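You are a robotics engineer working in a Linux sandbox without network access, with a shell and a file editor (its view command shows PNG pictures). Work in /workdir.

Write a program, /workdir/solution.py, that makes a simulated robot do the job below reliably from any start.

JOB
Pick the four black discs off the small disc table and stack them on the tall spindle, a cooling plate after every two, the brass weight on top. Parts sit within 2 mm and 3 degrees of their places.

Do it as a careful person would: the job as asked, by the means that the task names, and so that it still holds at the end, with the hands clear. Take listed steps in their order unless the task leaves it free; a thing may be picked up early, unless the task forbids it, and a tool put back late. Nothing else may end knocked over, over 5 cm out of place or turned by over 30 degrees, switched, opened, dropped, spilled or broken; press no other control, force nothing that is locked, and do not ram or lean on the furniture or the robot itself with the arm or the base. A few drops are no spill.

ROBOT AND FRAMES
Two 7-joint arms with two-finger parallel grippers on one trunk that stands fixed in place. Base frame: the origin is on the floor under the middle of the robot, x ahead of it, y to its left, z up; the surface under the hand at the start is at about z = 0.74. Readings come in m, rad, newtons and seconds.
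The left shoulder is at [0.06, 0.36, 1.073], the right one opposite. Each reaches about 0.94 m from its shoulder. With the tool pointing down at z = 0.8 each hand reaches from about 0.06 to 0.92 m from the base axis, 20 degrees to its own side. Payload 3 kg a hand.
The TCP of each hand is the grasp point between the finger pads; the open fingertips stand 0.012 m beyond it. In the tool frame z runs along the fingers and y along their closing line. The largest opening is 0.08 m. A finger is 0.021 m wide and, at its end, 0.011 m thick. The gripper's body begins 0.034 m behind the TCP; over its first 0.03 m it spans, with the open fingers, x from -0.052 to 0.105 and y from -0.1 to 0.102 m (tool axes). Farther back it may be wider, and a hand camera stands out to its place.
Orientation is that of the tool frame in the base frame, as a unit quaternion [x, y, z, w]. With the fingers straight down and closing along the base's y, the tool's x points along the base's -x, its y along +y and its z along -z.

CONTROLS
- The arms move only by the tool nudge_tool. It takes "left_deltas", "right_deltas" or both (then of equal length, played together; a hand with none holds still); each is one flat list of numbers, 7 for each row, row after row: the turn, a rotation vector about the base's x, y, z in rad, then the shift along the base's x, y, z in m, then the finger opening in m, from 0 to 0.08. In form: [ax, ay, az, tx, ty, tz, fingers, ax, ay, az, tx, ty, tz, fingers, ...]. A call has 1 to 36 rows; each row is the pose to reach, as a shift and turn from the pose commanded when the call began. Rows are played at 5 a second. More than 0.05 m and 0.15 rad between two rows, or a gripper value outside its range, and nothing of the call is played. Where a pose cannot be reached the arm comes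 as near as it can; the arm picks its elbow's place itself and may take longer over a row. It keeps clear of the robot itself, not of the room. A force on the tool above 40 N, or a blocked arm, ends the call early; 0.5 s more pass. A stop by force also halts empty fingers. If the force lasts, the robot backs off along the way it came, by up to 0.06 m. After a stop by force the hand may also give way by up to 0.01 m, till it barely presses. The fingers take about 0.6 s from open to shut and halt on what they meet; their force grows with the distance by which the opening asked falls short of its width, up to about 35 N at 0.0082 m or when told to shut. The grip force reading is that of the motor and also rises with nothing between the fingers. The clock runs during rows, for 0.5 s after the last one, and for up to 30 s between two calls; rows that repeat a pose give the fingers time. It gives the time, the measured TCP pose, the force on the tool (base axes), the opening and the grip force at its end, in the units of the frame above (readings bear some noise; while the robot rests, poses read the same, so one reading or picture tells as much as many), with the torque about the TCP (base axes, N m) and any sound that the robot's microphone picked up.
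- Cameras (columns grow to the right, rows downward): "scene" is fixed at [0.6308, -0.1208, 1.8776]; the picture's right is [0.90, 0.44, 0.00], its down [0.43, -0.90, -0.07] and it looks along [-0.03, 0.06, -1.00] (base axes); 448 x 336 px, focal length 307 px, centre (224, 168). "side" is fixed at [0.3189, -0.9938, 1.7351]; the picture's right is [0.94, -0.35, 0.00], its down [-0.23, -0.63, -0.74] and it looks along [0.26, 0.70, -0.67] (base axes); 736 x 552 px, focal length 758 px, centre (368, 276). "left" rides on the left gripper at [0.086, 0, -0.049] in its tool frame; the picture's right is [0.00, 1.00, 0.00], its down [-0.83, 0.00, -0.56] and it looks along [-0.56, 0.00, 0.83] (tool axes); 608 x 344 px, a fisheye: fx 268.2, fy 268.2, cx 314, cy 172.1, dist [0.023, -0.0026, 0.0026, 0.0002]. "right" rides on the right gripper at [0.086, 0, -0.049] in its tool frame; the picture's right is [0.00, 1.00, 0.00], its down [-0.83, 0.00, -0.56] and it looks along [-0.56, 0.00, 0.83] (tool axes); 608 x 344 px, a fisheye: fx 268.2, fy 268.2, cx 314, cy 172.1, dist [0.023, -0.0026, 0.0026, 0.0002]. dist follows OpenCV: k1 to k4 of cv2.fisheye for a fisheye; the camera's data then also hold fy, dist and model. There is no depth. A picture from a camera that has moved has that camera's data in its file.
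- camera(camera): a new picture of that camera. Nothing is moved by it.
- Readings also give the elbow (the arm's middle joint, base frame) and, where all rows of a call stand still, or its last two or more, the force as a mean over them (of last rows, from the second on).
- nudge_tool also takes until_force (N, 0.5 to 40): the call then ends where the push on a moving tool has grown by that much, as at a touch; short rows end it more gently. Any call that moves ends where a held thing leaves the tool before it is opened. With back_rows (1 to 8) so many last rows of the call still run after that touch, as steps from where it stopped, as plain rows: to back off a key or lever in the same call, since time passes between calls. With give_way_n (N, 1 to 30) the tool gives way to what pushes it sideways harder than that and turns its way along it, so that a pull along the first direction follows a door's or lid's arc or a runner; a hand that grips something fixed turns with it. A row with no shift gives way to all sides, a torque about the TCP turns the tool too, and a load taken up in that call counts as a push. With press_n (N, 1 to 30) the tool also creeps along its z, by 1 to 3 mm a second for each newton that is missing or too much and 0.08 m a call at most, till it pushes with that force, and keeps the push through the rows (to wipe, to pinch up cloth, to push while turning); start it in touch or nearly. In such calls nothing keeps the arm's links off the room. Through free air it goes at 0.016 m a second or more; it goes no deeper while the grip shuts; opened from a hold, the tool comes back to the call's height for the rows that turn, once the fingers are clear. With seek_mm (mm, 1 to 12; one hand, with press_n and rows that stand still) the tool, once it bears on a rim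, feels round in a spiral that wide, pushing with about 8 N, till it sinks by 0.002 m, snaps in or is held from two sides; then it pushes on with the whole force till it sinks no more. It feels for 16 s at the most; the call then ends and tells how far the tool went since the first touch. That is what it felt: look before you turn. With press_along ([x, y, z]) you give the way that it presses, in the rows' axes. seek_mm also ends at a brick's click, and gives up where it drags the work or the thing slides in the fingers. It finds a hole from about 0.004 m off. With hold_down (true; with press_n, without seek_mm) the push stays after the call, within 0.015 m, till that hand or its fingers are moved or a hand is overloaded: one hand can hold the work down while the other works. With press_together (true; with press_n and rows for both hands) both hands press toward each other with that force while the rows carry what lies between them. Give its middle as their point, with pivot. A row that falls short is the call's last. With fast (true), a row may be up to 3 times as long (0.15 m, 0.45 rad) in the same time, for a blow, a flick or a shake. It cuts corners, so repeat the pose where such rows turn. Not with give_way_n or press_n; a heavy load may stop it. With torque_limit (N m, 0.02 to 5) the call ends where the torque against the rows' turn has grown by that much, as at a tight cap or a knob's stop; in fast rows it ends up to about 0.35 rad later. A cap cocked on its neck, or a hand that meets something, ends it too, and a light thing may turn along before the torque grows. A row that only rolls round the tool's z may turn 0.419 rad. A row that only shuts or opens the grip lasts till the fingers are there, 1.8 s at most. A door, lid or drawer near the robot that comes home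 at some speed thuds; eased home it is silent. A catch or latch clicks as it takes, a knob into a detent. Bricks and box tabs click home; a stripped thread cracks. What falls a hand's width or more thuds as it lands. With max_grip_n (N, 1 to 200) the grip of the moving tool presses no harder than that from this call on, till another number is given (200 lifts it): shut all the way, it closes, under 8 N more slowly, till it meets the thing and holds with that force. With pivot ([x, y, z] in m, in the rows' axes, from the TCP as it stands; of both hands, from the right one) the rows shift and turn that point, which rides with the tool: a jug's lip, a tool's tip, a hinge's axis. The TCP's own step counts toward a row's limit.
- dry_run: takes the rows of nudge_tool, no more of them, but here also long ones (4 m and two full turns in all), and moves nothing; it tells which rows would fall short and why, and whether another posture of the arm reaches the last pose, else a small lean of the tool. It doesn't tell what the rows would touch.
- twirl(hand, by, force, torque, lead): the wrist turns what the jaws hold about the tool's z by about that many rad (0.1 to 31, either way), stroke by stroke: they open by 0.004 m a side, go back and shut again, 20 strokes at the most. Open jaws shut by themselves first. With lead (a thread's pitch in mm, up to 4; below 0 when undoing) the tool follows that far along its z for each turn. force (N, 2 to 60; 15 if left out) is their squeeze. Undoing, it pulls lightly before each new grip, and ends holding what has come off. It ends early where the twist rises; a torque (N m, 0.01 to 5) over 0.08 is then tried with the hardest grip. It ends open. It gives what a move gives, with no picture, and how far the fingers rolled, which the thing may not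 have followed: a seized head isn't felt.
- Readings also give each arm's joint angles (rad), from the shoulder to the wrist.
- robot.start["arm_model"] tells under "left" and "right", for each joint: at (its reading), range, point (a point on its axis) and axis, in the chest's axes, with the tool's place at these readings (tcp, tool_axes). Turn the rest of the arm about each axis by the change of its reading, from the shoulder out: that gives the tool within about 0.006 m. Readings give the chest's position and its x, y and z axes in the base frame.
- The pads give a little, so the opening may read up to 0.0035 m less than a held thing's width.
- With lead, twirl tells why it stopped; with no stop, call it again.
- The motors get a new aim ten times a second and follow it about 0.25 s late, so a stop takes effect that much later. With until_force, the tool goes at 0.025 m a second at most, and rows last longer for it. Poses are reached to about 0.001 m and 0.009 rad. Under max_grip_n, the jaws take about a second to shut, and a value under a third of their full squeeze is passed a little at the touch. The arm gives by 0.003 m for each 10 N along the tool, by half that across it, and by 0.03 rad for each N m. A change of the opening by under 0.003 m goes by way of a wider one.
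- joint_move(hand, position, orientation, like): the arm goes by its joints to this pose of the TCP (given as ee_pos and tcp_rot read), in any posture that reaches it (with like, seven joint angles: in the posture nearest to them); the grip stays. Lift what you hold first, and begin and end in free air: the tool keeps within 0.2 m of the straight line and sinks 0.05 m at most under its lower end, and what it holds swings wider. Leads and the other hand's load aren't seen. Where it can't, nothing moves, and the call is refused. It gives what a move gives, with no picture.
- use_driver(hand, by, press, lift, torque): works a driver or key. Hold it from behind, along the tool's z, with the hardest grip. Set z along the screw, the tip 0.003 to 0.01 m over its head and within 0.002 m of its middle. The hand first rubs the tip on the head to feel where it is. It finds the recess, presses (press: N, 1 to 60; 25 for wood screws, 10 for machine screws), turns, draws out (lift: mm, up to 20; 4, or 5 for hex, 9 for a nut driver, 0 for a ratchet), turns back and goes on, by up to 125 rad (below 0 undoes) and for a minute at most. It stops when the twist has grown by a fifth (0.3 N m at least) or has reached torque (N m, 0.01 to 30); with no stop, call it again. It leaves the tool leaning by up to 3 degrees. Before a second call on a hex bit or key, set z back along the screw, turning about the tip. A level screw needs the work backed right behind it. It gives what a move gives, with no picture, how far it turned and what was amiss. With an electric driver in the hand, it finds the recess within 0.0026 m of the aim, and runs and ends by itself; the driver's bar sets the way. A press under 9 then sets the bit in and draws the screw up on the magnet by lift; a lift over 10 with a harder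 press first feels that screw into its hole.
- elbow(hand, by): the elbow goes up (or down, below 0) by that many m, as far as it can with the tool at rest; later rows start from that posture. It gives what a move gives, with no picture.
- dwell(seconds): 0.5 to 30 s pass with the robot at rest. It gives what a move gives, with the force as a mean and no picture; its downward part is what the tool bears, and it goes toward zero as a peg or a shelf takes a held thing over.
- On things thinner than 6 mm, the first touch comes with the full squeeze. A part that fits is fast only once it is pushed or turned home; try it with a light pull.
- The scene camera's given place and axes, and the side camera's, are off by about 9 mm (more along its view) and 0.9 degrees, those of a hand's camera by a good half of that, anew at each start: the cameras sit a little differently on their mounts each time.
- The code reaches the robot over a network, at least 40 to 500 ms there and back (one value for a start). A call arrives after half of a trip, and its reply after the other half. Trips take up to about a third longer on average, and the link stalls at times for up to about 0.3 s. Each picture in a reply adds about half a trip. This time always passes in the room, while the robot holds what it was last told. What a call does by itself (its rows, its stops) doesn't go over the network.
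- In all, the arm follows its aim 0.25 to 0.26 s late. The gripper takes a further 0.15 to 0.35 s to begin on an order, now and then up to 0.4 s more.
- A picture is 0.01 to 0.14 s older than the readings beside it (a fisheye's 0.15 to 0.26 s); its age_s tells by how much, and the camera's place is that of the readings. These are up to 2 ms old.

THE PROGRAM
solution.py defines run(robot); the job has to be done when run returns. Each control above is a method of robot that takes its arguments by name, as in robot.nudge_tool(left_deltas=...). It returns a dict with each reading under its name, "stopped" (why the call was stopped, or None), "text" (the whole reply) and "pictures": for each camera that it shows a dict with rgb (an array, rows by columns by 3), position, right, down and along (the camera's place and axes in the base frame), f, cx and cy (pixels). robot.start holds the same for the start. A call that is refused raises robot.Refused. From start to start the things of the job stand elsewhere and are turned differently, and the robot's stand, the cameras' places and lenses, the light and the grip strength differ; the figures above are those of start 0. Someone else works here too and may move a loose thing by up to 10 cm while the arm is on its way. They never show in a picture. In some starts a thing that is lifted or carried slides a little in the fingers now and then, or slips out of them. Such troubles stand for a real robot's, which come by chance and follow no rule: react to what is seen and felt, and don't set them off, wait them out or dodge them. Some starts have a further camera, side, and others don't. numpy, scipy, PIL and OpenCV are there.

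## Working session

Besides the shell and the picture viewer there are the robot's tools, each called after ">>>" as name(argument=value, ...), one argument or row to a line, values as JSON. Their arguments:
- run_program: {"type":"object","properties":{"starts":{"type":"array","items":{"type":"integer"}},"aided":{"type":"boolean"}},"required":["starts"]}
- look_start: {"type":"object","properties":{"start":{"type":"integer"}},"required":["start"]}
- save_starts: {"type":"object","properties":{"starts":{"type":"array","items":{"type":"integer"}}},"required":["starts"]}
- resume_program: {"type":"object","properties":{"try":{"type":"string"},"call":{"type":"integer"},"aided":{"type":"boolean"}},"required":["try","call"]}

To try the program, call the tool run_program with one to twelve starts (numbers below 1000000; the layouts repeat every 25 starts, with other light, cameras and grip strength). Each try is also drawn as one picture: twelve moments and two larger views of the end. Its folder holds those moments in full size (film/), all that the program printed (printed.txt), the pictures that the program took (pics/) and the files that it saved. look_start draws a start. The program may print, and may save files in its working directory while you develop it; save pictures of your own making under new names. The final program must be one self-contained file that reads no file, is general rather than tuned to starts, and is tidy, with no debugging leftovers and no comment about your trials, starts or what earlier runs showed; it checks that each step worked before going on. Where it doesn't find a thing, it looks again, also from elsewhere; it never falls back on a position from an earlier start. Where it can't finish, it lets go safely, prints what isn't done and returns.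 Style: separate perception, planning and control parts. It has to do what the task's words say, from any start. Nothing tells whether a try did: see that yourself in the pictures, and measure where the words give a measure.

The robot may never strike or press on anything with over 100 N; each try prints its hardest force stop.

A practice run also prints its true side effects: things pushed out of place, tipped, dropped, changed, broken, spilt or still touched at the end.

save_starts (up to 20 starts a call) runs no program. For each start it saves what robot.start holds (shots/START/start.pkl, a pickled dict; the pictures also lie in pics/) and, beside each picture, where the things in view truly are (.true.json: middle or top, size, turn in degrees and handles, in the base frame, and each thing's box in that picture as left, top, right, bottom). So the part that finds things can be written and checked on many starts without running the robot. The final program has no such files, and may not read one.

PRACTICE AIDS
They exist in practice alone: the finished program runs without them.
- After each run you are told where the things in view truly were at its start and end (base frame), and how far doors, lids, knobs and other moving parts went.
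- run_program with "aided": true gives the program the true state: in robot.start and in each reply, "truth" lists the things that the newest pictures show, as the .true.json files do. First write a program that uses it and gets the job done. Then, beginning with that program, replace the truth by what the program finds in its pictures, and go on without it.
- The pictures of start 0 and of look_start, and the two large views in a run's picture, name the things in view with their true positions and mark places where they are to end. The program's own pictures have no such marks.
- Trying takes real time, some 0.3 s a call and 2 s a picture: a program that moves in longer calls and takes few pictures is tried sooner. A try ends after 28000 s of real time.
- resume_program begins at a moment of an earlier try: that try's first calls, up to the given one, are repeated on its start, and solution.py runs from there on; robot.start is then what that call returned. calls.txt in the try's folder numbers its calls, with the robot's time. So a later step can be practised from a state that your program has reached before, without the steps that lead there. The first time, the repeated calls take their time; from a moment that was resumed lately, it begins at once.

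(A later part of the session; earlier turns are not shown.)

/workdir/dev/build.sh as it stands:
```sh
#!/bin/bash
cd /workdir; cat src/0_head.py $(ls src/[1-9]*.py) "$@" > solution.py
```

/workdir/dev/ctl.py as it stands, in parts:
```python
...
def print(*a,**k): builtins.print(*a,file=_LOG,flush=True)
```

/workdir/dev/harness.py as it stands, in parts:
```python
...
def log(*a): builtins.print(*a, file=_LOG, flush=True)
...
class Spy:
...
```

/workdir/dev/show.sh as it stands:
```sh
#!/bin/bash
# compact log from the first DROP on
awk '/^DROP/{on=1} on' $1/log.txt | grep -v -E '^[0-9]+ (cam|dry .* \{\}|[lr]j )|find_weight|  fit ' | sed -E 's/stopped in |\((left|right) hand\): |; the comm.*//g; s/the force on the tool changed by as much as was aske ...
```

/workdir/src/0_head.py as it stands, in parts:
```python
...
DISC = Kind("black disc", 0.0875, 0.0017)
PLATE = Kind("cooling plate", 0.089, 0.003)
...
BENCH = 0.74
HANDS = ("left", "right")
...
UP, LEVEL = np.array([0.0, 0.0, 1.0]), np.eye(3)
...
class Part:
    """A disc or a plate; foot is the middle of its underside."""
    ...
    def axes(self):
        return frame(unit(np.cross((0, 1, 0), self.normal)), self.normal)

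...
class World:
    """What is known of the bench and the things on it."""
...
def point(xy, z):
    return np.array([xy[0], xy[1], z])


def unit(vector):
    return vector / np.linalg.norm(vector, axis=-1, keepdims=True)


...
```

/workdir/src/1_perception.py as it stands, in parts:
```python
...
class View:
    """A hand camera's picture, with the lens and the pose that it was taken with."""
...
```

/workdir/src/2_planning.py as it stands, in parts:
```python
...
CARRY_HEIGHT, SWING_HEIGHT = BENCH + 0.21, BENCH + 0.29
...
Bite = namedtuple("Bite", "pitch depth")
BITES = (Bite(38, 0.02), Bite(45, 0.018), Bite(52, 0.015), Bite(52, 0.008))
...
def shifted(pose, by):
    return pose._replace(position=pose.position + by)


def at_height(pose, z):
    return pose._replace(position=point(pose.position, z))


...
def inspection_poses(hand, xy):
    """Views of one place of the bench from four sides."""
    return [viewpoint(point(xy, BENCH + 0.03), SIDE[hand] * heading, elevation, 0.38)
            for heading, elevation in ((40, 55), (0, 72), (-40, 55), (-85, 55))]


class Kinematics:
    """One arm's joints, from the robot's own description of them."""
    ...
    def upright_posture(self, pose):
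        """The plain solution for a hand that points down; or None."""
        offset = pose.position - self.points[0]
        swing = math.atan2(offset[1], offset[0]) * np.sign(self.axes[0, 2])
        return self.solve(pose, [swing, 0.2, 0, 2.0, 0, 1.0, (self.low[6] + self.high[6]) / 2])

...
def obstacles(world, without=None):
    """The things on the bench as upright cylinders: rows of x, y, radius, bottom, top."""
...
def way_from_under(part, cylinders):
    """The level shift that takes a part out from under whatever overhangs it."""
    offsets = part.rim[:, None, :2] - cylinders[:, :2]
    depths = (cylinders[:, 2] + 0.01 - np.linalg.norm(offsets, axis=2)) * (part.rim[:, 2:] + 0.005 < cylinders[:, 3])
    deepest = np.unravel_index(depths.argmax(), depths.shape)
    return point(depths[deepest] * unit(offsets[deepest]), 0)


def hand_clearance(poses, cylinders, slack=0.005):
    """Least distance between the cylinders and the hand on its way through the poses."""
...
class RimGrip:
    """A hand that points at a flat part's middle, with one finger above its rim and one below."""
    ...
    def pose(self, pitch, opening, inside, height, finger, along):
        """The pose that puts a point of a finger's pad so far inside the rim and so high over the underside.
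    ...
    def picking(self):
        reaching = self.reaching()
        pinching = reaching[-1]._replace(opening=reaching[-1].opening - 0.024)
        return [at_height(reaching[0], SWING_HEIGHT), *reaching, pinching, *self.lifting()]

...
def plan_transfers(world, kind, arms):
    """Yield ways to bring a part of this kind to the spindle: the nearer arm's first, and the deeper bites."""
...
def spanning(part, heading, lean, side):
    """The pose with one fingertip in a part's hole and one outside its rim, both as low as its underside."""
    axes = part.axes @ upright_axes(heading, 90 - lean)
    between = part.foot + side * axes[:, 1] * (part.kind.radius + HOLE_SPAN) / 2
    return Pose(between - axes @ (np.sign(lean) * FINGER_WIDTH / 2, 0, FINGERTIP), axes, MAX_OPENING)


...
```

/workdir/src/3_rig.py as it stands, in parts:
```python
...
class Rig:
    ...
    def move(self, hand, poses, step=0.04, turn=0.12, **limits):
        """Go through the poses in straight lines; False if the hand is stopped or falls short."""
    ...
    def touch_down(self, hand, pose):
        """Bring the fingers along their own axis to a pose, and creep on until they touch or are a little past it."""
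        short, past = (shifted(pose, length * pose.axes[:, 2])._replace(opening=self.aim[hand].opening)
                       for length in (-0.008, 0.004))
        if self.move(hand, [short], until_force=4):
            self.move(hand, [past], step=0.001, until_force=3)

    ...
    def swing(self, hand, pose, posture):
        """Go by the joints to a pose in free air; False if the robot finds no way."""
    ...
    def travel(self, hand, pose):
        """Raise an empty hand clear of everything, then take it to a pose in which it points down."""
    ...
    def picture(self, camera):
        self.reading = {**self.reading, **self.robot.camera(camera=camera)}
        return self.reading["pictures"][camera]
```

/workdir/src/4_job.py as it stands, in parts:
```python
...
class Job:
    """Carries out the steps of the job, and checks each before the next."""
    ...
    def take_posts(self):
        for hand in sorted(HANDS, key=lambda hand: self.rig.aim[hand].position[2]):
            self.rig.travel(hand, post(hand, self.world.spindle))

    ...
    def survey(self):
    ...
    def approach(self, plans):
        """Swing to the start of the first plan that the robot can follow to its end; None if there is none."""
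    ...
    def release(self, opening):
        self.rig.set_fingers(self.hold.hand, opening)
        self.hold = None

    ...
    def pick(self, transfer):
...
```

```bash
cd /workdir && for s in 1 2 3 4; do echo == $s; grep -E "^DROP|find_fallen|^---|no plan|limit at|WEIGHT|CRASH" runs/030_start$s/log.txt | sed -E 's/array//g; s/stopped in |\((left|right) hand\): |; the comm.*|\(the read.*//g' | cut -c1-175; done
```

```text
== 1
--- black disc left [0.6301 0.1776 0.812 ] 1 (38, 0.02) 38 21
DROP lift [0.5822 0.14   0.858 ]
   * find_fallen_part (([0.6378, 0.185 , 0.8171]), ([0.1942, 0.1947, 0.9614])) 2.2s
   * find_fallen_part (([0.63  , 0.3838, 0.8115]), ([ 0.007 , -0.0037,  1.    ])) 2.3s
   * find_fallen_part (([0.837 , 0.3841, 0.8119]), ([ 0.0081, -0.003 ,  1.    ])) 2.4s
--- black disc left [0.6378 0.185  0.8171] 1 (38, 0.02) 39 21
   * find_fallen_part (([0.6302, 0.384 , 0.8118]), ([ 0.0058, -0.0032,  1.    ])) 2.1s
   * find_fallen_part (([0.837 , 0.3839, 0.8125]), ([ 0.0086, -0.0036,  1.    ])) 2.3s
--- black disc left [0.6302 0.384  0.8118] -1 (38, 0.02) -54 -61
   * find_fallen_part (([0.8374, 0.384 , 0.8121]), ([ 0.0067, -0.0029,  1.    ])) 2.3s
--- cooling plate right [ 0.8376 -0.2397  0.812 ] 1 (38, 0.02) 65 85
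DROP beyond [ 0.8489 -0.2157  0.867 ]
126 rn t221 (0.855 -0.206 0.896) p18 F(-1 -0 2) o2.9 g32 |small (0.877 -0.155 0.878) t18 in(2 0 59) STOP row 19 the force on the tool passed its limit at 49 N 
   * find_fallen_part (([ 0.9436, -0.156 ,  0.779 ]), ([ 0.2951, -0.3204,  0.9002])) 2.2s
   * find_fallen_part (([0.8365, 0.3853, 0.8108]), ([ 0.0085, -0.0048,  1.    ])) 2.3s
   no plan
   no plan
== 2
--- black disc left [0.5301 0.0777 0.812 ] 1 (38, 0.02) 25 9
DROP beyond [0.5448 0.0846 0.867 ]
24 ln t49 (0.544 0.085 0.881) p14 F(0 -1 -1) o1.1 g36 |black (0.594 0.107 0.868) t14 in(-1 1 56) STOP row 18 the force on the tool passed its limit at 40 N 
   * find_fallen_part (([0.5568, 0.1157, 0.8041]), ([0.2817, 0.3597, 0.8895])) 2.3s
   * find_fallen_part (([0.5298, 0.284 , 0.8129]), ([ 0.0046, -0.0011,  1.    ])) 2.5s
--- black disc left [0.5568 0.1157 0.8041] 1 (52, 0.008) 18 9
   * find_fallen_part (([0.5304, 0.2842, 0.8128]), ([ 0.0044, -0.0007,  1.    ])) 2.2s
   * find_fallen_part (([0.7364, 0.2839, 0.8126]), ([ 0.0048, -0.0031,  1.    ])) 2.3s
--- black disc left [0.5304 0.2842 0.8128] -1 (38, 0.02) 35 9
--- cooling plate right [ 0.7356 -0.3409  0.812 ] 1 (38, 0.02) 58 99
DROP beyond [ 0.7344 -0.3428  0.867 ]
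   * find_fallen_part (([ 0.7925, -0.2783,  0.7828]), ([0.3115, 0.3653, 0.8773])) 2.2s
   * find_fallen_part (([0.7368, 0.2832, 0.8132]), ([ 0.0054, -0.0014,  1.    ])) 2.3s
--- cooling plate right [ 0.7925 -0.2783  0.7828] -1 (38, 0.02) -8 -31
   * find_fallen_part (([0.7365, 0.2834, 0.8128]), ([ 0.0034, -0.0013,  1.    ])) 2.1s
   * find_fallen_part (([ 0.7342, -0.1255,  0.8189]), ([-0.0779,  0.1874,  0.9792])) 2.4s
--- black disc left [0.7365 0.2834 0.8128] -1 (38, 0.02) -63 -61
   * find_fallen_part (([ 0.7346, -0.1259,  0.8189]), ([-0.0764,  0.1893,  0.9789])) 2.1s
--- black disc left [0.737  0.0764 0.812 ] 1 (52, 0.008) 33 9
DROP beyond [0.7195 0.065  0.867 ]
   * find_fallen_part (([0.797 , 0.0944, 0.7897]), ([0.5737, 0.0692, 0.8161])) 2.1s
   * find_fallen_part (([ 0.7346, -0.1255,  0.8183]), ([-0.0766,  0.1895,  0.9789])) 2.3s
--- black disc left [0.797  0.0944 0.7897] -1 (38, 0.02) -52 -61
   * find_fallen_part (([ 0.7344, -0.1255,  0.8184]), ([-0.0715,  0.1894,  0.9793])) 2.3s
--- cooling plate right [ 0.7344 -0.1255  0.8184] 1 (38, 0.02) 63 99
DROP carry [ 0.653  -0.1836  0.95  ]
   * find_fallen_part (([ 0.671 , -0.0999,  0.7872]), ([-0.4682,  0.2251,  0.8545])) 2.5s
   no plan
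--- return right [ 0.6519 -0.1472  0.8032] [ 0.4682 -0.2251 -0.8545] [ 0.8449 -0.1692  0.5075]
--- cooling plate right [ 0.7376 -0.132   0.812 ] 1 (38, 0.02) 63 99
--- brass weight right [ 0.4632 -0.2784  0.768 ] [ 0.  0. -1.] [-0.9397 -0.342  -0.    ]
== 3
--- black disc left [0.6295 0.0265 0.812 ] 1 (38, 0.02) 26 12
DROP beyond [0.6213 0.0226 0.867 ]
   * find_fallen_part (([0.6707, 0.0515, 0.8039]), ([0.3853, 0.2538, 0.8872])) 2.2s
   * find_fallen_part (([0.6301, 0.2333, 0.8133]), ([0.0056, 0.0008, 1.    ])) 2.4s
--- black disc left [0.6707 0.0515 0.8039] 1 (52, 0.008) 71 12
   * find_fallen_part (([0.6298, 0.2329, 0.8126]), ([ 0.0026, -0.0011,  1.    ])) 2.2s
--- black disc left [0.6298 0.2329 0.8126] 1 (38, 0.02) 32 12
--- cooling plate right [ 0.8353 -0.3916  0.812 ] 1 (38, 0.02) 54 60
DROP beyond [ 0.8359 -0.3908  0.867 ]
   * find_fallen_part (([ 0.9011, -0.319 ,  0.7807]), ([0.2632, 0.3627, 0.894 ])) 2.4s
   * find_fallen_part (([0.8361, 0.2334, 0.8131]), ([ 0.0077, -0.0008,  1.    ])) 2.2s
   no plan
   no plan
== 4
--- black disc left [0.5305 0.178  0.812 ] -1 (38, 0.02) 35 15
DROP carry [0.4729 0.0611 0.95  ]
   * find_fallen_part (([0.5984, 0.0831, 0.7622]), ([-0.0141, -0.1422,  0.9897])) 2.3s
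   * find_fallen_part (([0.5297, 0.3831, 0.8118]), ([0.0045, 0.0001, 1.    ])) 2.3s
   no plan
--- return left [0.5526 0.0565 0.7717] [ 0.0852 -0.0543 -0.9949] [ 0.3334 -0.9394  0.0798]
   * find_fallen_part (([0.5848, 0.0889, 0.7625]), ([-0.029 , -0.1473,  0.9887])) 2.2s
   * find_fallen_part (([0.53  , 0.3837, 0.8119]), ([ 0.0052, -0.0038,  1.    ])) 2.2s
   no plan
   no plan
```

```bash
cd /workdir && cat > tmp/fp.py <<'EOF'
import sys,pickle,time,glob
exec(''.join(open(f).read() for f in sorted(glob.glob('src/[012]_*.py'))))
np.set_printoptions(precision=4,suppress=True,linewidth=200)
st=pickle.load(open('runs/004_start0/start_full.pkl','rb'))
arms={h:Kinematics(st,h) for h in HANDS}
KIND={k.name:k for k in (DISC,PLATE)}
def load(d):
    out=[]
    for views,w,near,truth in pickle.load(open(d+'/falls.pkl','rb')):
        V=[]
        for dct in views:
            v=View.__new__(View); v.__dict__.update(dct); v.image=v.image.astype(np.float32); V.append(v)
        parts=[Part(KIND[n],f,peg=p) for n,f,p,_ in w['waiting']]; part=[p for p,r in zip(parts,w['waiting']) if r[3]][0]
        out.append((V,World(w['spindle'],w['table'],w['pegs'],parts,w['weight'],[KIND[n] for n in w['stacked']]),part,near,truth))
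    return out
def place(w,part,foot,normal): part.foot=np.array(foot); part.normal=unit(np.array(normal))
EOF
cat > tmp/t3.py <<'EOF'
exec(open('tmp/fp.py').read())
for d,i,foot,n in (('runs/030_start3',-1,[ 0.9011, -0.319 ,  0.7807],[0.2632, 0.3627, 0.894 ]),('runs/030_start1',-1,[ 0.9436, -0.156 ,  0.779 ],[ 0.2951, -0.3204,  0.9002]),('runs/030_start4',-1,[0.5848, 0.0889, 0.7625],[-0.029 , -0.1473,  0.9887])):
    V,w,_,near,T=load(d)[i]; part=min(w.waiting,key=lambda p:np.linalg.norm(p.foot-foot)); place(w,part,foot,n)
    cyl=obstacles(w,part); aside=way_from_under(part,cyl); print(d,aside)
    for bite in BITES+(Bite(26,0.012),):
      for side in (1,-1):
        print(bite,side,' '.join('%d:%d'%(h,1e3*c) for h in range(-130,131,10) for c in [hand_clearance(RimGrip(part,side,h,bite,aside).picking(),cyl)] if c>-0.001))
EOF
python3 tmp/t3.py
```

```text
runs/030_start3 [ 0.014  -0.0301  0.    ]
Bite(pitch=38, depth=0.02) 1 80:0 90:11 100:13 110:17 120:5
Bite(pitch=38, depth=0.02) -1 -10:0 80:0 90:11 100:23 110:17 120:5
Bite(pitch=45, depth=0.018) 1 80:0 90:13 100:16 110:23 120:16 130:3
Bite(pitch=45, depth=0.018) -1 -10:0 0:2 10:1 80:0 90:13 100:25 110:27 120:16 130:3
Bite(pitch=52, depth=0.015) 1 80:0 90:14 100:20 110:27 120:24 130:15
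Bite(pitch=52, depth=0.015) -1 0:4 10:2 80:0 90:14 100:25 110:30 120:24 130:14
Bite(pitch=52, depth=0.008) 1 80:0 90:12 100:25 110:30 120:29 130:19
Bite(pitch=52, depth=0.008) -1 -10:0 0:7 10:2 80:0 90:12 100:25 110:30 120:29 130:18
Bite(pitch=26, depth=0.012) 1 80:0 90:13 100:13 110:3
Bite(pitch=26, depth=0.012) -1 80:0 90:13 100:13 110:3
runs/030_start1 [ 0. -0.  0.]
Bite(pitch=38, depth=0.02) 1 -110:6 -100:0 -90:0
Bite(pitch=38, depth=0.02) -1 -110:6 -100:0 -90:0
Bite(pitch=45, depth=0.018) 1 -120:5 -110:18 -100:0
Bite(pitch=45, depth=0.018) -1 -120:5 -110:14 -100:0
Bite(pitch=52, depth=0.015) 1 -130:4 -120:17 -110:23 -100:1 0:0
Bite(pitch=52, depth=0.015) -1 -130:4 -120:16 -110:18 -100:1
Bite(pitch=52, depth=0.008) 1 -130:7 -120:20 -110:26 -100:2 -90:0 -50:0 -40:0 -30:0 0:1
Bite(pitch=52, depth=0.008) -1 -130:7 -120:21 -110:22 -100:2 -90:0 -50:0 -40:0 -30:0
Bite(pitch=26, depth=0.012) 1 -100:0
Bite(pitch=26, depth=0.012) -1 -100:0
runs/030_start4 [ 0.0156 -0.0215  0.    ]
Bite(pitch=38, depth=0.02) 1 
Bite(pitch=38, depth=0.02) -1 
Bite(pitch=45, depth=0.018) 1 
Bite(pitch=45, depth=0.018) -1 
Bite(pitch=52, depth=0.015) 1 
Bite(pitch=52, depth=0.015) -1 
Bite(pitch=52, depth=0.008) 1 
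Bite(pitch=52, depth=0.008) -1 
Bite(pitch=26, depth=0.012) 1 
Bite(pitch=26, depth=0.012) -1 
```

```bash
cd /workdir && dev/show.sh runs/030_start4 200 | sed -n '1,30p'; python3 - <<'EOF'
from PIL import Image
import glob
ims=[]
for d in ('runs/030_start4','runs/030_start1'):
    f=sorted(glob.glob(d+'/pics/*.png')); 
    k=-7 if d[-1]=='4' else -7
    ims+= [Image.open(x).convert('RGB') for x in (f[k],f[k+1])]
S=Image.new('RGB',(1216,688))
for i,m in enumerate(ims): S.paste(m,(i%2*608,i//2*344))
S.save('tmp/s.png')
EOF
```

```text
DROP carry [0.4729 0.0611 0.95  ]
24 ln t49 (0.474 0.061 0.949) p0 F(-0 1 -0) o1.0 g40 |black (0.525 0.085 0.950) t0 in(2 -1 56)
25 ln t51 (0.474 0.061 0.949) p0 F(-0 0 -1) o30.0 g0 >>heard: thud
26 rd t53 (0.477 -0.335 1.146) p79 F(-0 -0 -0) o79.9 g0
27 ln t54 (0.439 0.045 0.951) p0 F(1 -0 0) o30.0 g0
28 rd t56 (0.475 -0.335 1.147) p79 F(0 -0 0) o79.9 g0
29 ln t60 (0.438 0.044 1.030) p0 F(1 -1 1) o30.0 g0
   * find_waiting_part None 0.1s
   * find_fallen_part (([0.5984, 0.0831, 0.7622]), ([-0.0141, -0.1422,  0.9897])) 2.3s
   * find_waiting_part (([0.7394, 0.1736, 0.812 ]), ([0., 0., 1.])) 0.1s
   * find_waiting_part (([0.7393, 0.38  , 0.812 ]), ([0., 0., 1.])) 0.1s
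   * find_waiting_part None 0.1s
   * find_waiting_part None 0.2s
   * find_fallen_part (([0.5297, 0.3831, 0.8118]), ([0.0045, 0.0001, 1.    ])) 2.3s
   * find_waiting_part (([ 0.7352, -0.0339,  0.812 ]), ([0., 0., 1.])) 0.1s
   * find_waiting_part (([ 0.7349, -0.2431,  0.812 ]), ([0., 0., 1.])) 0.1s
   no plan
--- return left [0.5526 0.0565 0.7717] [ 0.0852 -0.0543 -0.9949] [ 0.3334 -0.9394  0.0798]
53 ln t112 (0.551 0.054 0.871) p84 F(-0 -0 0) o79.9 g0 |black (0.598 0.084 0.763) t172 in(-21 -48 110)
54 ln t116 (0.553 0.055 0.797) p84 F(1 -1 0) o79.9 g0 |black (0.598 0.084 0.763) t172 in(-15 -50 36)
55 ln t117 (0.553 0.057 0.780) p84 F(-0 0 1) o79.9 g0 |black (0.598 0.084 0.763) t172 in(-11 -51 19)
56 ln t120 (0.554 0.057 0.771) p84 F(0 -0 -1) o79.9 g0 |black (0.598 0.084 0.763) t172 in(-11 -50 10) STOP row 11 touch
57 ln t122 (0.555 0.057 0.772) p84 F(0 3 7) o0.0 g31 |black (0.571 0.085 0.763) t172 in(-22 -24 9)
58 ln t125 (0.554 0.057 0.773) p84 F(-0 -0 0) o80.3 g0 |black (0.583 0.089 0.763) t172 in(-21 -37 10)
59 ln t136 (0.551 0.056 1.028) p84 F(0 0 -0) o80.3 g0
   * find_waiting_part None 0.1s
   * find_fallen_part (([0.5848, 0.0889, 0.7625]), ([-0.029 , -0.1473,  0.9887])) 2.2s
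   * find_waiting_part (([0.7391, 0.1751, 0.812 ]), ([0., 0., 1.])) 0.1s
   * find_waiting_part (([0.7394, 0.382 , 0.812 ]), ([0., 0., 1.])) 0.1s
   * find_waiting_part None 0.1s
```

View /workdir/tmp/s.png

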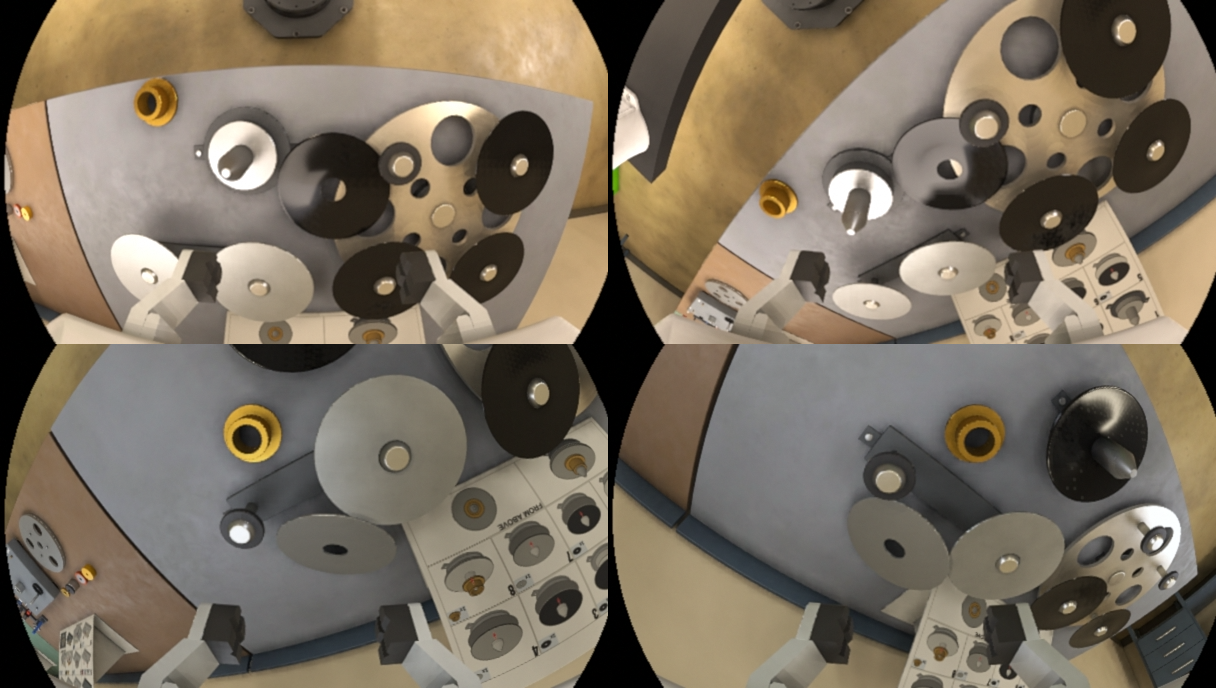

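```bash
cd /workdir && cat > tmp/f2.py <<'EOF'

def run(robot):
    try: job(robot)
    except Exception: log(_tb.format_exc())
def job(robot):
    spy = Spy(robot); J = Job(spy); rig = J.rig; J.survey(); w = J.world
    for kind, spot, h in ((DISC, np.array([0.55, 0.55]), 'left'), (PLATE, np.array([0.57, -0.50]), 'right')):
        t = J.approach(plan_transfers(w, kind, rig.arms)); J.pick(t); hand = t.hand
        g = RimGrip(Part(kind, point(spot, BENCH)), t.source.side, t.source.heading)
        low = g.pose(42, 0, 0.024, 0.122, 1, 0)
        rig.move(hand, [at_height(rig.aim[hand]._replace(position=low.position), CARRY_HEIGHT), low], step=0.02); J.release(0.03)
        rig.move(hand, [shifted(rig.aim[hand], -0.05 * low.axes[:, 2])]); J.take_posts(); w.waiting.remove(t.part)
        for lean, side, grip in ((0, 1, 200), (0, -1, 200), (12, 1, 200), (-12, 1, 200), (-24, 1, 200), (0, 1, 12), (12, -1, 12), (-12, -1, 12), (-24, -1, 12)):
            rig.travel(h, inspection_poses(h, spot)[1]); rig.picture(h); tr = spy.near(spot, kind.name[-4:]); spot = np.array(tr['centre'][:2])
            part = Part(kind, point(spot, BENCH))
            for heading in ((0, 20, -20) if lean >= 0 else (180, 160, -160, 140, -140)):
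                around = spanning(part, heading, lean, side); above = at_height(around, SWING_HEIGHT); post_ = rig.arms[h].upright_posture(above)
                if post_ is not None and rig.swing(h, above, post_): break
            else: log('no way'); continue
            log('---', kind.name, lean, side, grip, heading, tr['centre'], tr['tilt'])
            rig.move(h, [shifted(around, 0.025 * UP)]); rig.touch_down(h, around); p = rig.aim[h]
            rig.move(h, [p._replace(opening=0)], max_grip_n=grip); rig.move(h, [shifted(rig.aim[h], 0.03 * UP)], step=0.01)
            rig.move(h, [shifted(p, 0.003 * UP)._replace(opening=0)], step=0.01); rig.move(h, [rig.aim[h]._replace(opening=0.08)], max_grip_n=200)
            rig.move(h, [at_height(rig.aim[h], SWING_HEIGHT)])
        J.take_posts()
EOF
dev/build.sh dev/harness.py tmp/f2.py
```

```text
(no output)
```

>>> run_program(
  starts=[8],
  aided=true,
)

```text
start 8: the program ran to its end; ended at 419 s after 232 calls; force stops 12, the hardest at 58 N; side effects: single on the floor; picture: runs/031_start8/film.png
truly, at the start (base frame, m): black disc middle [0.529, 0.283, 0.813], turned -90.0 degrees; black disc middle [0.529, 0.076, 0.813], turned -90.0 degrees; small cooling plate middle [0.736, -0.13, 0.813], turned -90.0 degrees; black disc middle [0.736, 0.283, 0.813], turned -90.0 degrees; black disc middle [0.736, 0.076, 0.813], turned -90.0 degrees; small cooling plate middle [0.736, -0.34, 0.813], turned -90.0 degrees; brass ring weight middle [0.609, -0.05, 0.757], turned 150.0 degrees
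truly, at the end (base frame, m): black disc middle [0.529, 0.283, 0.813], turned -90.0 degrees; black disc middle [0.849, 0.66, 0.001], turned -4.0 degrees; small cooling plate middle [0.736, -0.13, 0.813], turned -90.0 degrees; black disc middle [0.736, 0.283, 0.813], turned -90.0 degrees; black disc middle [0.736, 0.076, 0.813], turned -90.0 degrees; small cooling plate middle [0.559, -0.537, 0.741], turned -79.0 degrees; brass ring weight middle [0.609, -0.05, 0.757], turned 150.0 degrees
```

```bash
cd /workdir && cat > tmp/f2sum.py <<'EOF'
import sys,re
L=open(sys.argv[1]+'/log.txt').read().split('\n')
for i,l in enumerate(L):
    if l.startswith('---') and sys.argv[2] in l:
        B=[x for x in L[i+1:i+8]]
        f=lambda x:re.sub(r'^\d+ \w+ t\d+ \(\S+ \S+ (\S+)\) p\d+ F\(\S+ \S+ (\S+)\) (o\S+) g(\d+) \|\w+ \(\S+ \S+ (\S+)\) (t\d+).*?(STOP|$).*',r'z\1 F\2 \3 h\5 \6 \7',x)
        print(l[4:].split('[')[0],'|',' | '.join(f(x)[:48] for x in B[2:5]))
    if 'no way' in l[:8]: print(l)
EOF
python3 tmp/f2sum.py runs/031_start8 plate
```

```text
cooling plate 0 1 200 0  | z0.751 F-1 o80.1 h0.741 t0 STOP | z0.752 F0 o72.5 h0.742 t0  | z0.781 F-3 o72.5 h0.770 t0 
cooling plate 0 -1 200 0  | z0.752 F0 o79.9 h0.741 t0 STOP | z0.752 F0 o72.2 h0.742 t0  | z0.781 F-2 o72.2 h0.771 t0 
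cooling plate 12 1 200 0  | z0.753 F-0 o80.0 h0.741 t0 STOP | z0.757 F-1 o0.2 h0.741 t0 STOP | z0.786 F-1 o0.2 h0.741 t0 
cooling plate -12 1 200 180  | z0.754 F0 o79.5 h0.741 t0 STOP | z0.756 F8 o0.0 h0.741 t0  | z0.785 F0 o0.0 h0.741 t0 
cooling plate -24 1 200 180  | z0.755 F-0 o79.8 h0.741 t0 STOP | z0.756 F5 o67.9 h0.741 t0  | z0.771 F1 o14.9 h0.741 t0 STOP
cooling plate 0 1 12 0  | z0.752 F0 o80.1 h0.741 t0 STOP | z0.753 F4 o71.1 h0.741 t0  | z0.781 F-3 o70.7 h0.770 t0 
cooling plate 12 -1 12 0  | z0.754 F1 o80.3 h0.741 t0 STOP | z0.756 F3 o67.9 h0.741 t0  | z0.767 F1 o56.0 h0.741 t0 STOP
cooling plate -12 -1 12 180  | z0.755 F-0 o80.0 h0.741 t0 STOP | z0.755 F4 o68.0 h0.741 t0  | z0.766 F0 o59.6 h0.741 t0 STOP
cooling plate -24 -1 12 180  | z0.756 F0 o79.9 h0.741 t0 STOP | z0.755 F4 o68.0 h0.742 t0  | z0.785 F0 o59.3 h0.741 t0 STOP
```

```bash
cd /workdir && python3 - <<'EOF'
def sub(path, old, new, count=1):
    s=open(path).read(); assert old in s, (path, old[:60]); open(path,'w').write(s.replace(old,new,count))
p='tmp/f2.py'
sub(p,"((DISC, np.array([0.55, 0.55]), 'left'), (PLATE, np.array([0.57, -0.50]), 'right'))","((DISC, np.array([0.56, -0.36]), 'right'),)")
sub(p,"t.source.side, t.source.heading)","t.source.side, t.target.heading)")
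sub(p,"((0, 1, 200), (0, -1, 200), (12, 1, 200), (-12, 1, 200), (-24, 1, 200), (0, 1, 12), (12, -1, 12), (-12, -1, 12), (-24, -1, 12))","((0, 1, 200), (0, -1, 200), (0, 1, 200), (0, -1, 200), (0, 1, 12), (0, -1, 12), (0, 1, 6), (0, -1, 6), (0, 1, 20), (0, -1, 20))")
sub(p,"            part = Part(","            if tr['centre'][2] > 0.745 or tr['centre'][2] < 0.7: return log('not flat', tr)\n            part = Part(")
EOF
dev/build.sh dev/harness.py tmp/f2.py
```

```text
(no output)
```

>>> run_program(
  starts=[8],
  aided=true,
)

```text
start 8: the program ran to its end; ended at 55 s after 31 calls; force stops 0; side effects: none; picture: runs/032_start8/film.png
truly, at the start (base frame, m): black disc middle [0.529, 0.283, 0.813], turned -90.0 degrees; black disc middle [0.529, 0.076, 0.813], turned -90.0 degrees; small cooling plate middle [0.736, -0.13, 0.813], turned -90.0 degrees; black disc middle [0.736, 0.283, 0.813], turned -90.0 degrees; black disc middle [0.736, 0.076, 0.813], turned -90.0 degrees; small cooling plate middle [0.736, -0.34, 0.813], turned -90.0 degrees; brass ring weight middle [0.609, -0.05, 0.757], turned 150.0 degrees
truly, at the end (base frame, m): black disc middle [0.529, 0.283, 0.813], turned -90.0 degrees; black disc middle [0.612, -0.228, 0.76], turned -10.0 degrees; small cooling plate middle [0.736, -0.13, 0.813], turned -90.0 degrees; black disc middle [0.736, 0.283, 0.813], turned -90.0 degrees; black disc middle [0.736, 0.076, 0.813], turned -90.0 degrees; small cooling plate middle [0.736, -0.34, 0.813], turned -90.0 degrees; brass ring weight middle [0.609, -0.05, 0.757], turned 150.0 degrees
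```

```bash
cd /workdir && sed -i "s/plan_transfers(w, kind, rig.arms)/plan_transfers(w, kind, {'right': rig.arms['right']})/; s/\[0.56, -0.36\]/[0.57, -0.44]/; s/t.source.side, t.target.heading)/t.source.side, 45 if t.source.heading > 30 else -45)/" tmp/f2.py && dev/build.sh dev/harness.py tmp/f2.py
```

```text
(no output)
```

>>> run_program(
  starts=[8],
  aided=true,
)

```text
start 8: the program ran to its end; ended at 221 s after 142 calls; force stops 0; side effects: none; picture: runs/033_start8/film.png
truly, at the start (base frame, m): black disc middle [0.529, 0.283, 0.813], turned -90.0 degrees; black disc middle [0.529, 0.076, 0.813], turned -90.0 degrees; small cooling plate middle [0.736, -0.13, 0.813], turned -90.0 degrees; black disc middle [0.736, 0.283, 0.813], turned -90.0 degrees; black disc middle [0.736, 0.076, 0.813], turned -90.0 degrees; small cooling plate middle [0.736, -0.34, 0.813], turned -90.0 degrees; brass ring weight middle [0.609, -0.05, 0.757], turned 150.0 degrees
truly, at the end (base frame, m): black disc middle [0.52, -0.387, 0.741], turned -79.0 degrees; black disc middle [0.529, 0.076, 0.813], turned -90.0 degrees; small cooling plate middle [0.736, -0.13, 0.813], turned -90.0 degrees; black disc middle [0.736, 0.283, 0.813], turned -90.0 degrees; black disc middle [0.736, 0.076, 0.813], turned -90.0 degrees; small cooling plate middle [0.736, -0.34, 0.813], turned -90.0 degrees; brass ring weight middle [0.609, -0.05, 0.757], turned 150.0 degrees
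```

```bash
cd /workdir && python3 tmp/f2sum.py runs/033_start8 disc; tail -3 runs/033_start8/log.txt | cut -c1-200
```

```text
black disc 0 1 200 0  | z0.752 F1 o79.9 h0.741 t0 STOP | z0.751 F-0 o68.5 h0.741 t0  | z0.783 F-0 o68.5 h0.772 t0 
black disc 0 -1 200 0  | z0.752 F1 o79.7 h0.741 t0 STOP | z0.752 F1 o68.4 h0.741 t0  | z0.783 F-0 o68.4 h0.771 t0 
black disc 0 1 200 0  | z0.753 F0 o80.1 h0.741 t0 STOP | z0.752 F-1 o68.6 h0.741 t0  | z0.782 F-0 o68.6 h0.770 t0 
black disc 0 -1 200 0  | z0.752 F-0 o80.0 h0.741 t0 STOP | z0.752 F1 o68.4 h0.741 t0  | z0.782 F-0 o68.4 h0.771 t0 
black disc 0 1 12 0  | z0.751 F-1 o80.0 h0.741 t0 STOP | z0.751 F1 o68.6 h0.741 t0  | z0.765 F0 o63.8 h0.741 t0 STOP
black disc 0 -1 12 0  | z0.752 F2 o80.2 h0.741 t0 STOP | z0.752 F-1 o68.9 h0.741 t0  | z0.765 F-0 o50.1 h0.741 t0 STOP
black disc 0 1 6 0  | z0.752 F0 o79.6 h0.741 t0 STOP | z0.752 F-1 o68.9 h0.741 t0  | z0.782 F-1 o68.9 h0.771 t0 
black disc 0 -1 6 0  | z0.750 F-0 o79.9 h0.741 t0 STOP | z0.750 F1 o68.8 h0.741 t0  | z0.781 F-1 o68.8 h0.770 t0 
black disc 0 1 20 0  | z0.752 F1 o80.0 h0.741 t0 STOP | z0.752 F-0 o68.7 h0.741 t0  | z0.781 F0 o68.7 h0.770 t0 
black disc 0 -1 20 0  | z0.753 F0 o80.1 h0.741 t0 STOP | z0.753 F-0 o68.5 h0.741 t0  | z0.783 F-0 o68.5 h0.771 t0 
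140 rn t216 (0.520 -0.439 0.756) p90 F(-0 -0 -0) o79.9 g0 |black (0.520 -0.387 0.741) t0 in(0 51 15)
141 rn t218 (0.521 -0.439 1.030) p90 F(0 -0 0) o79.9 g0
142 rj t220 (0.476 -0.434 1.147) p79 F(-0 -0 0) o79.9 g0
```

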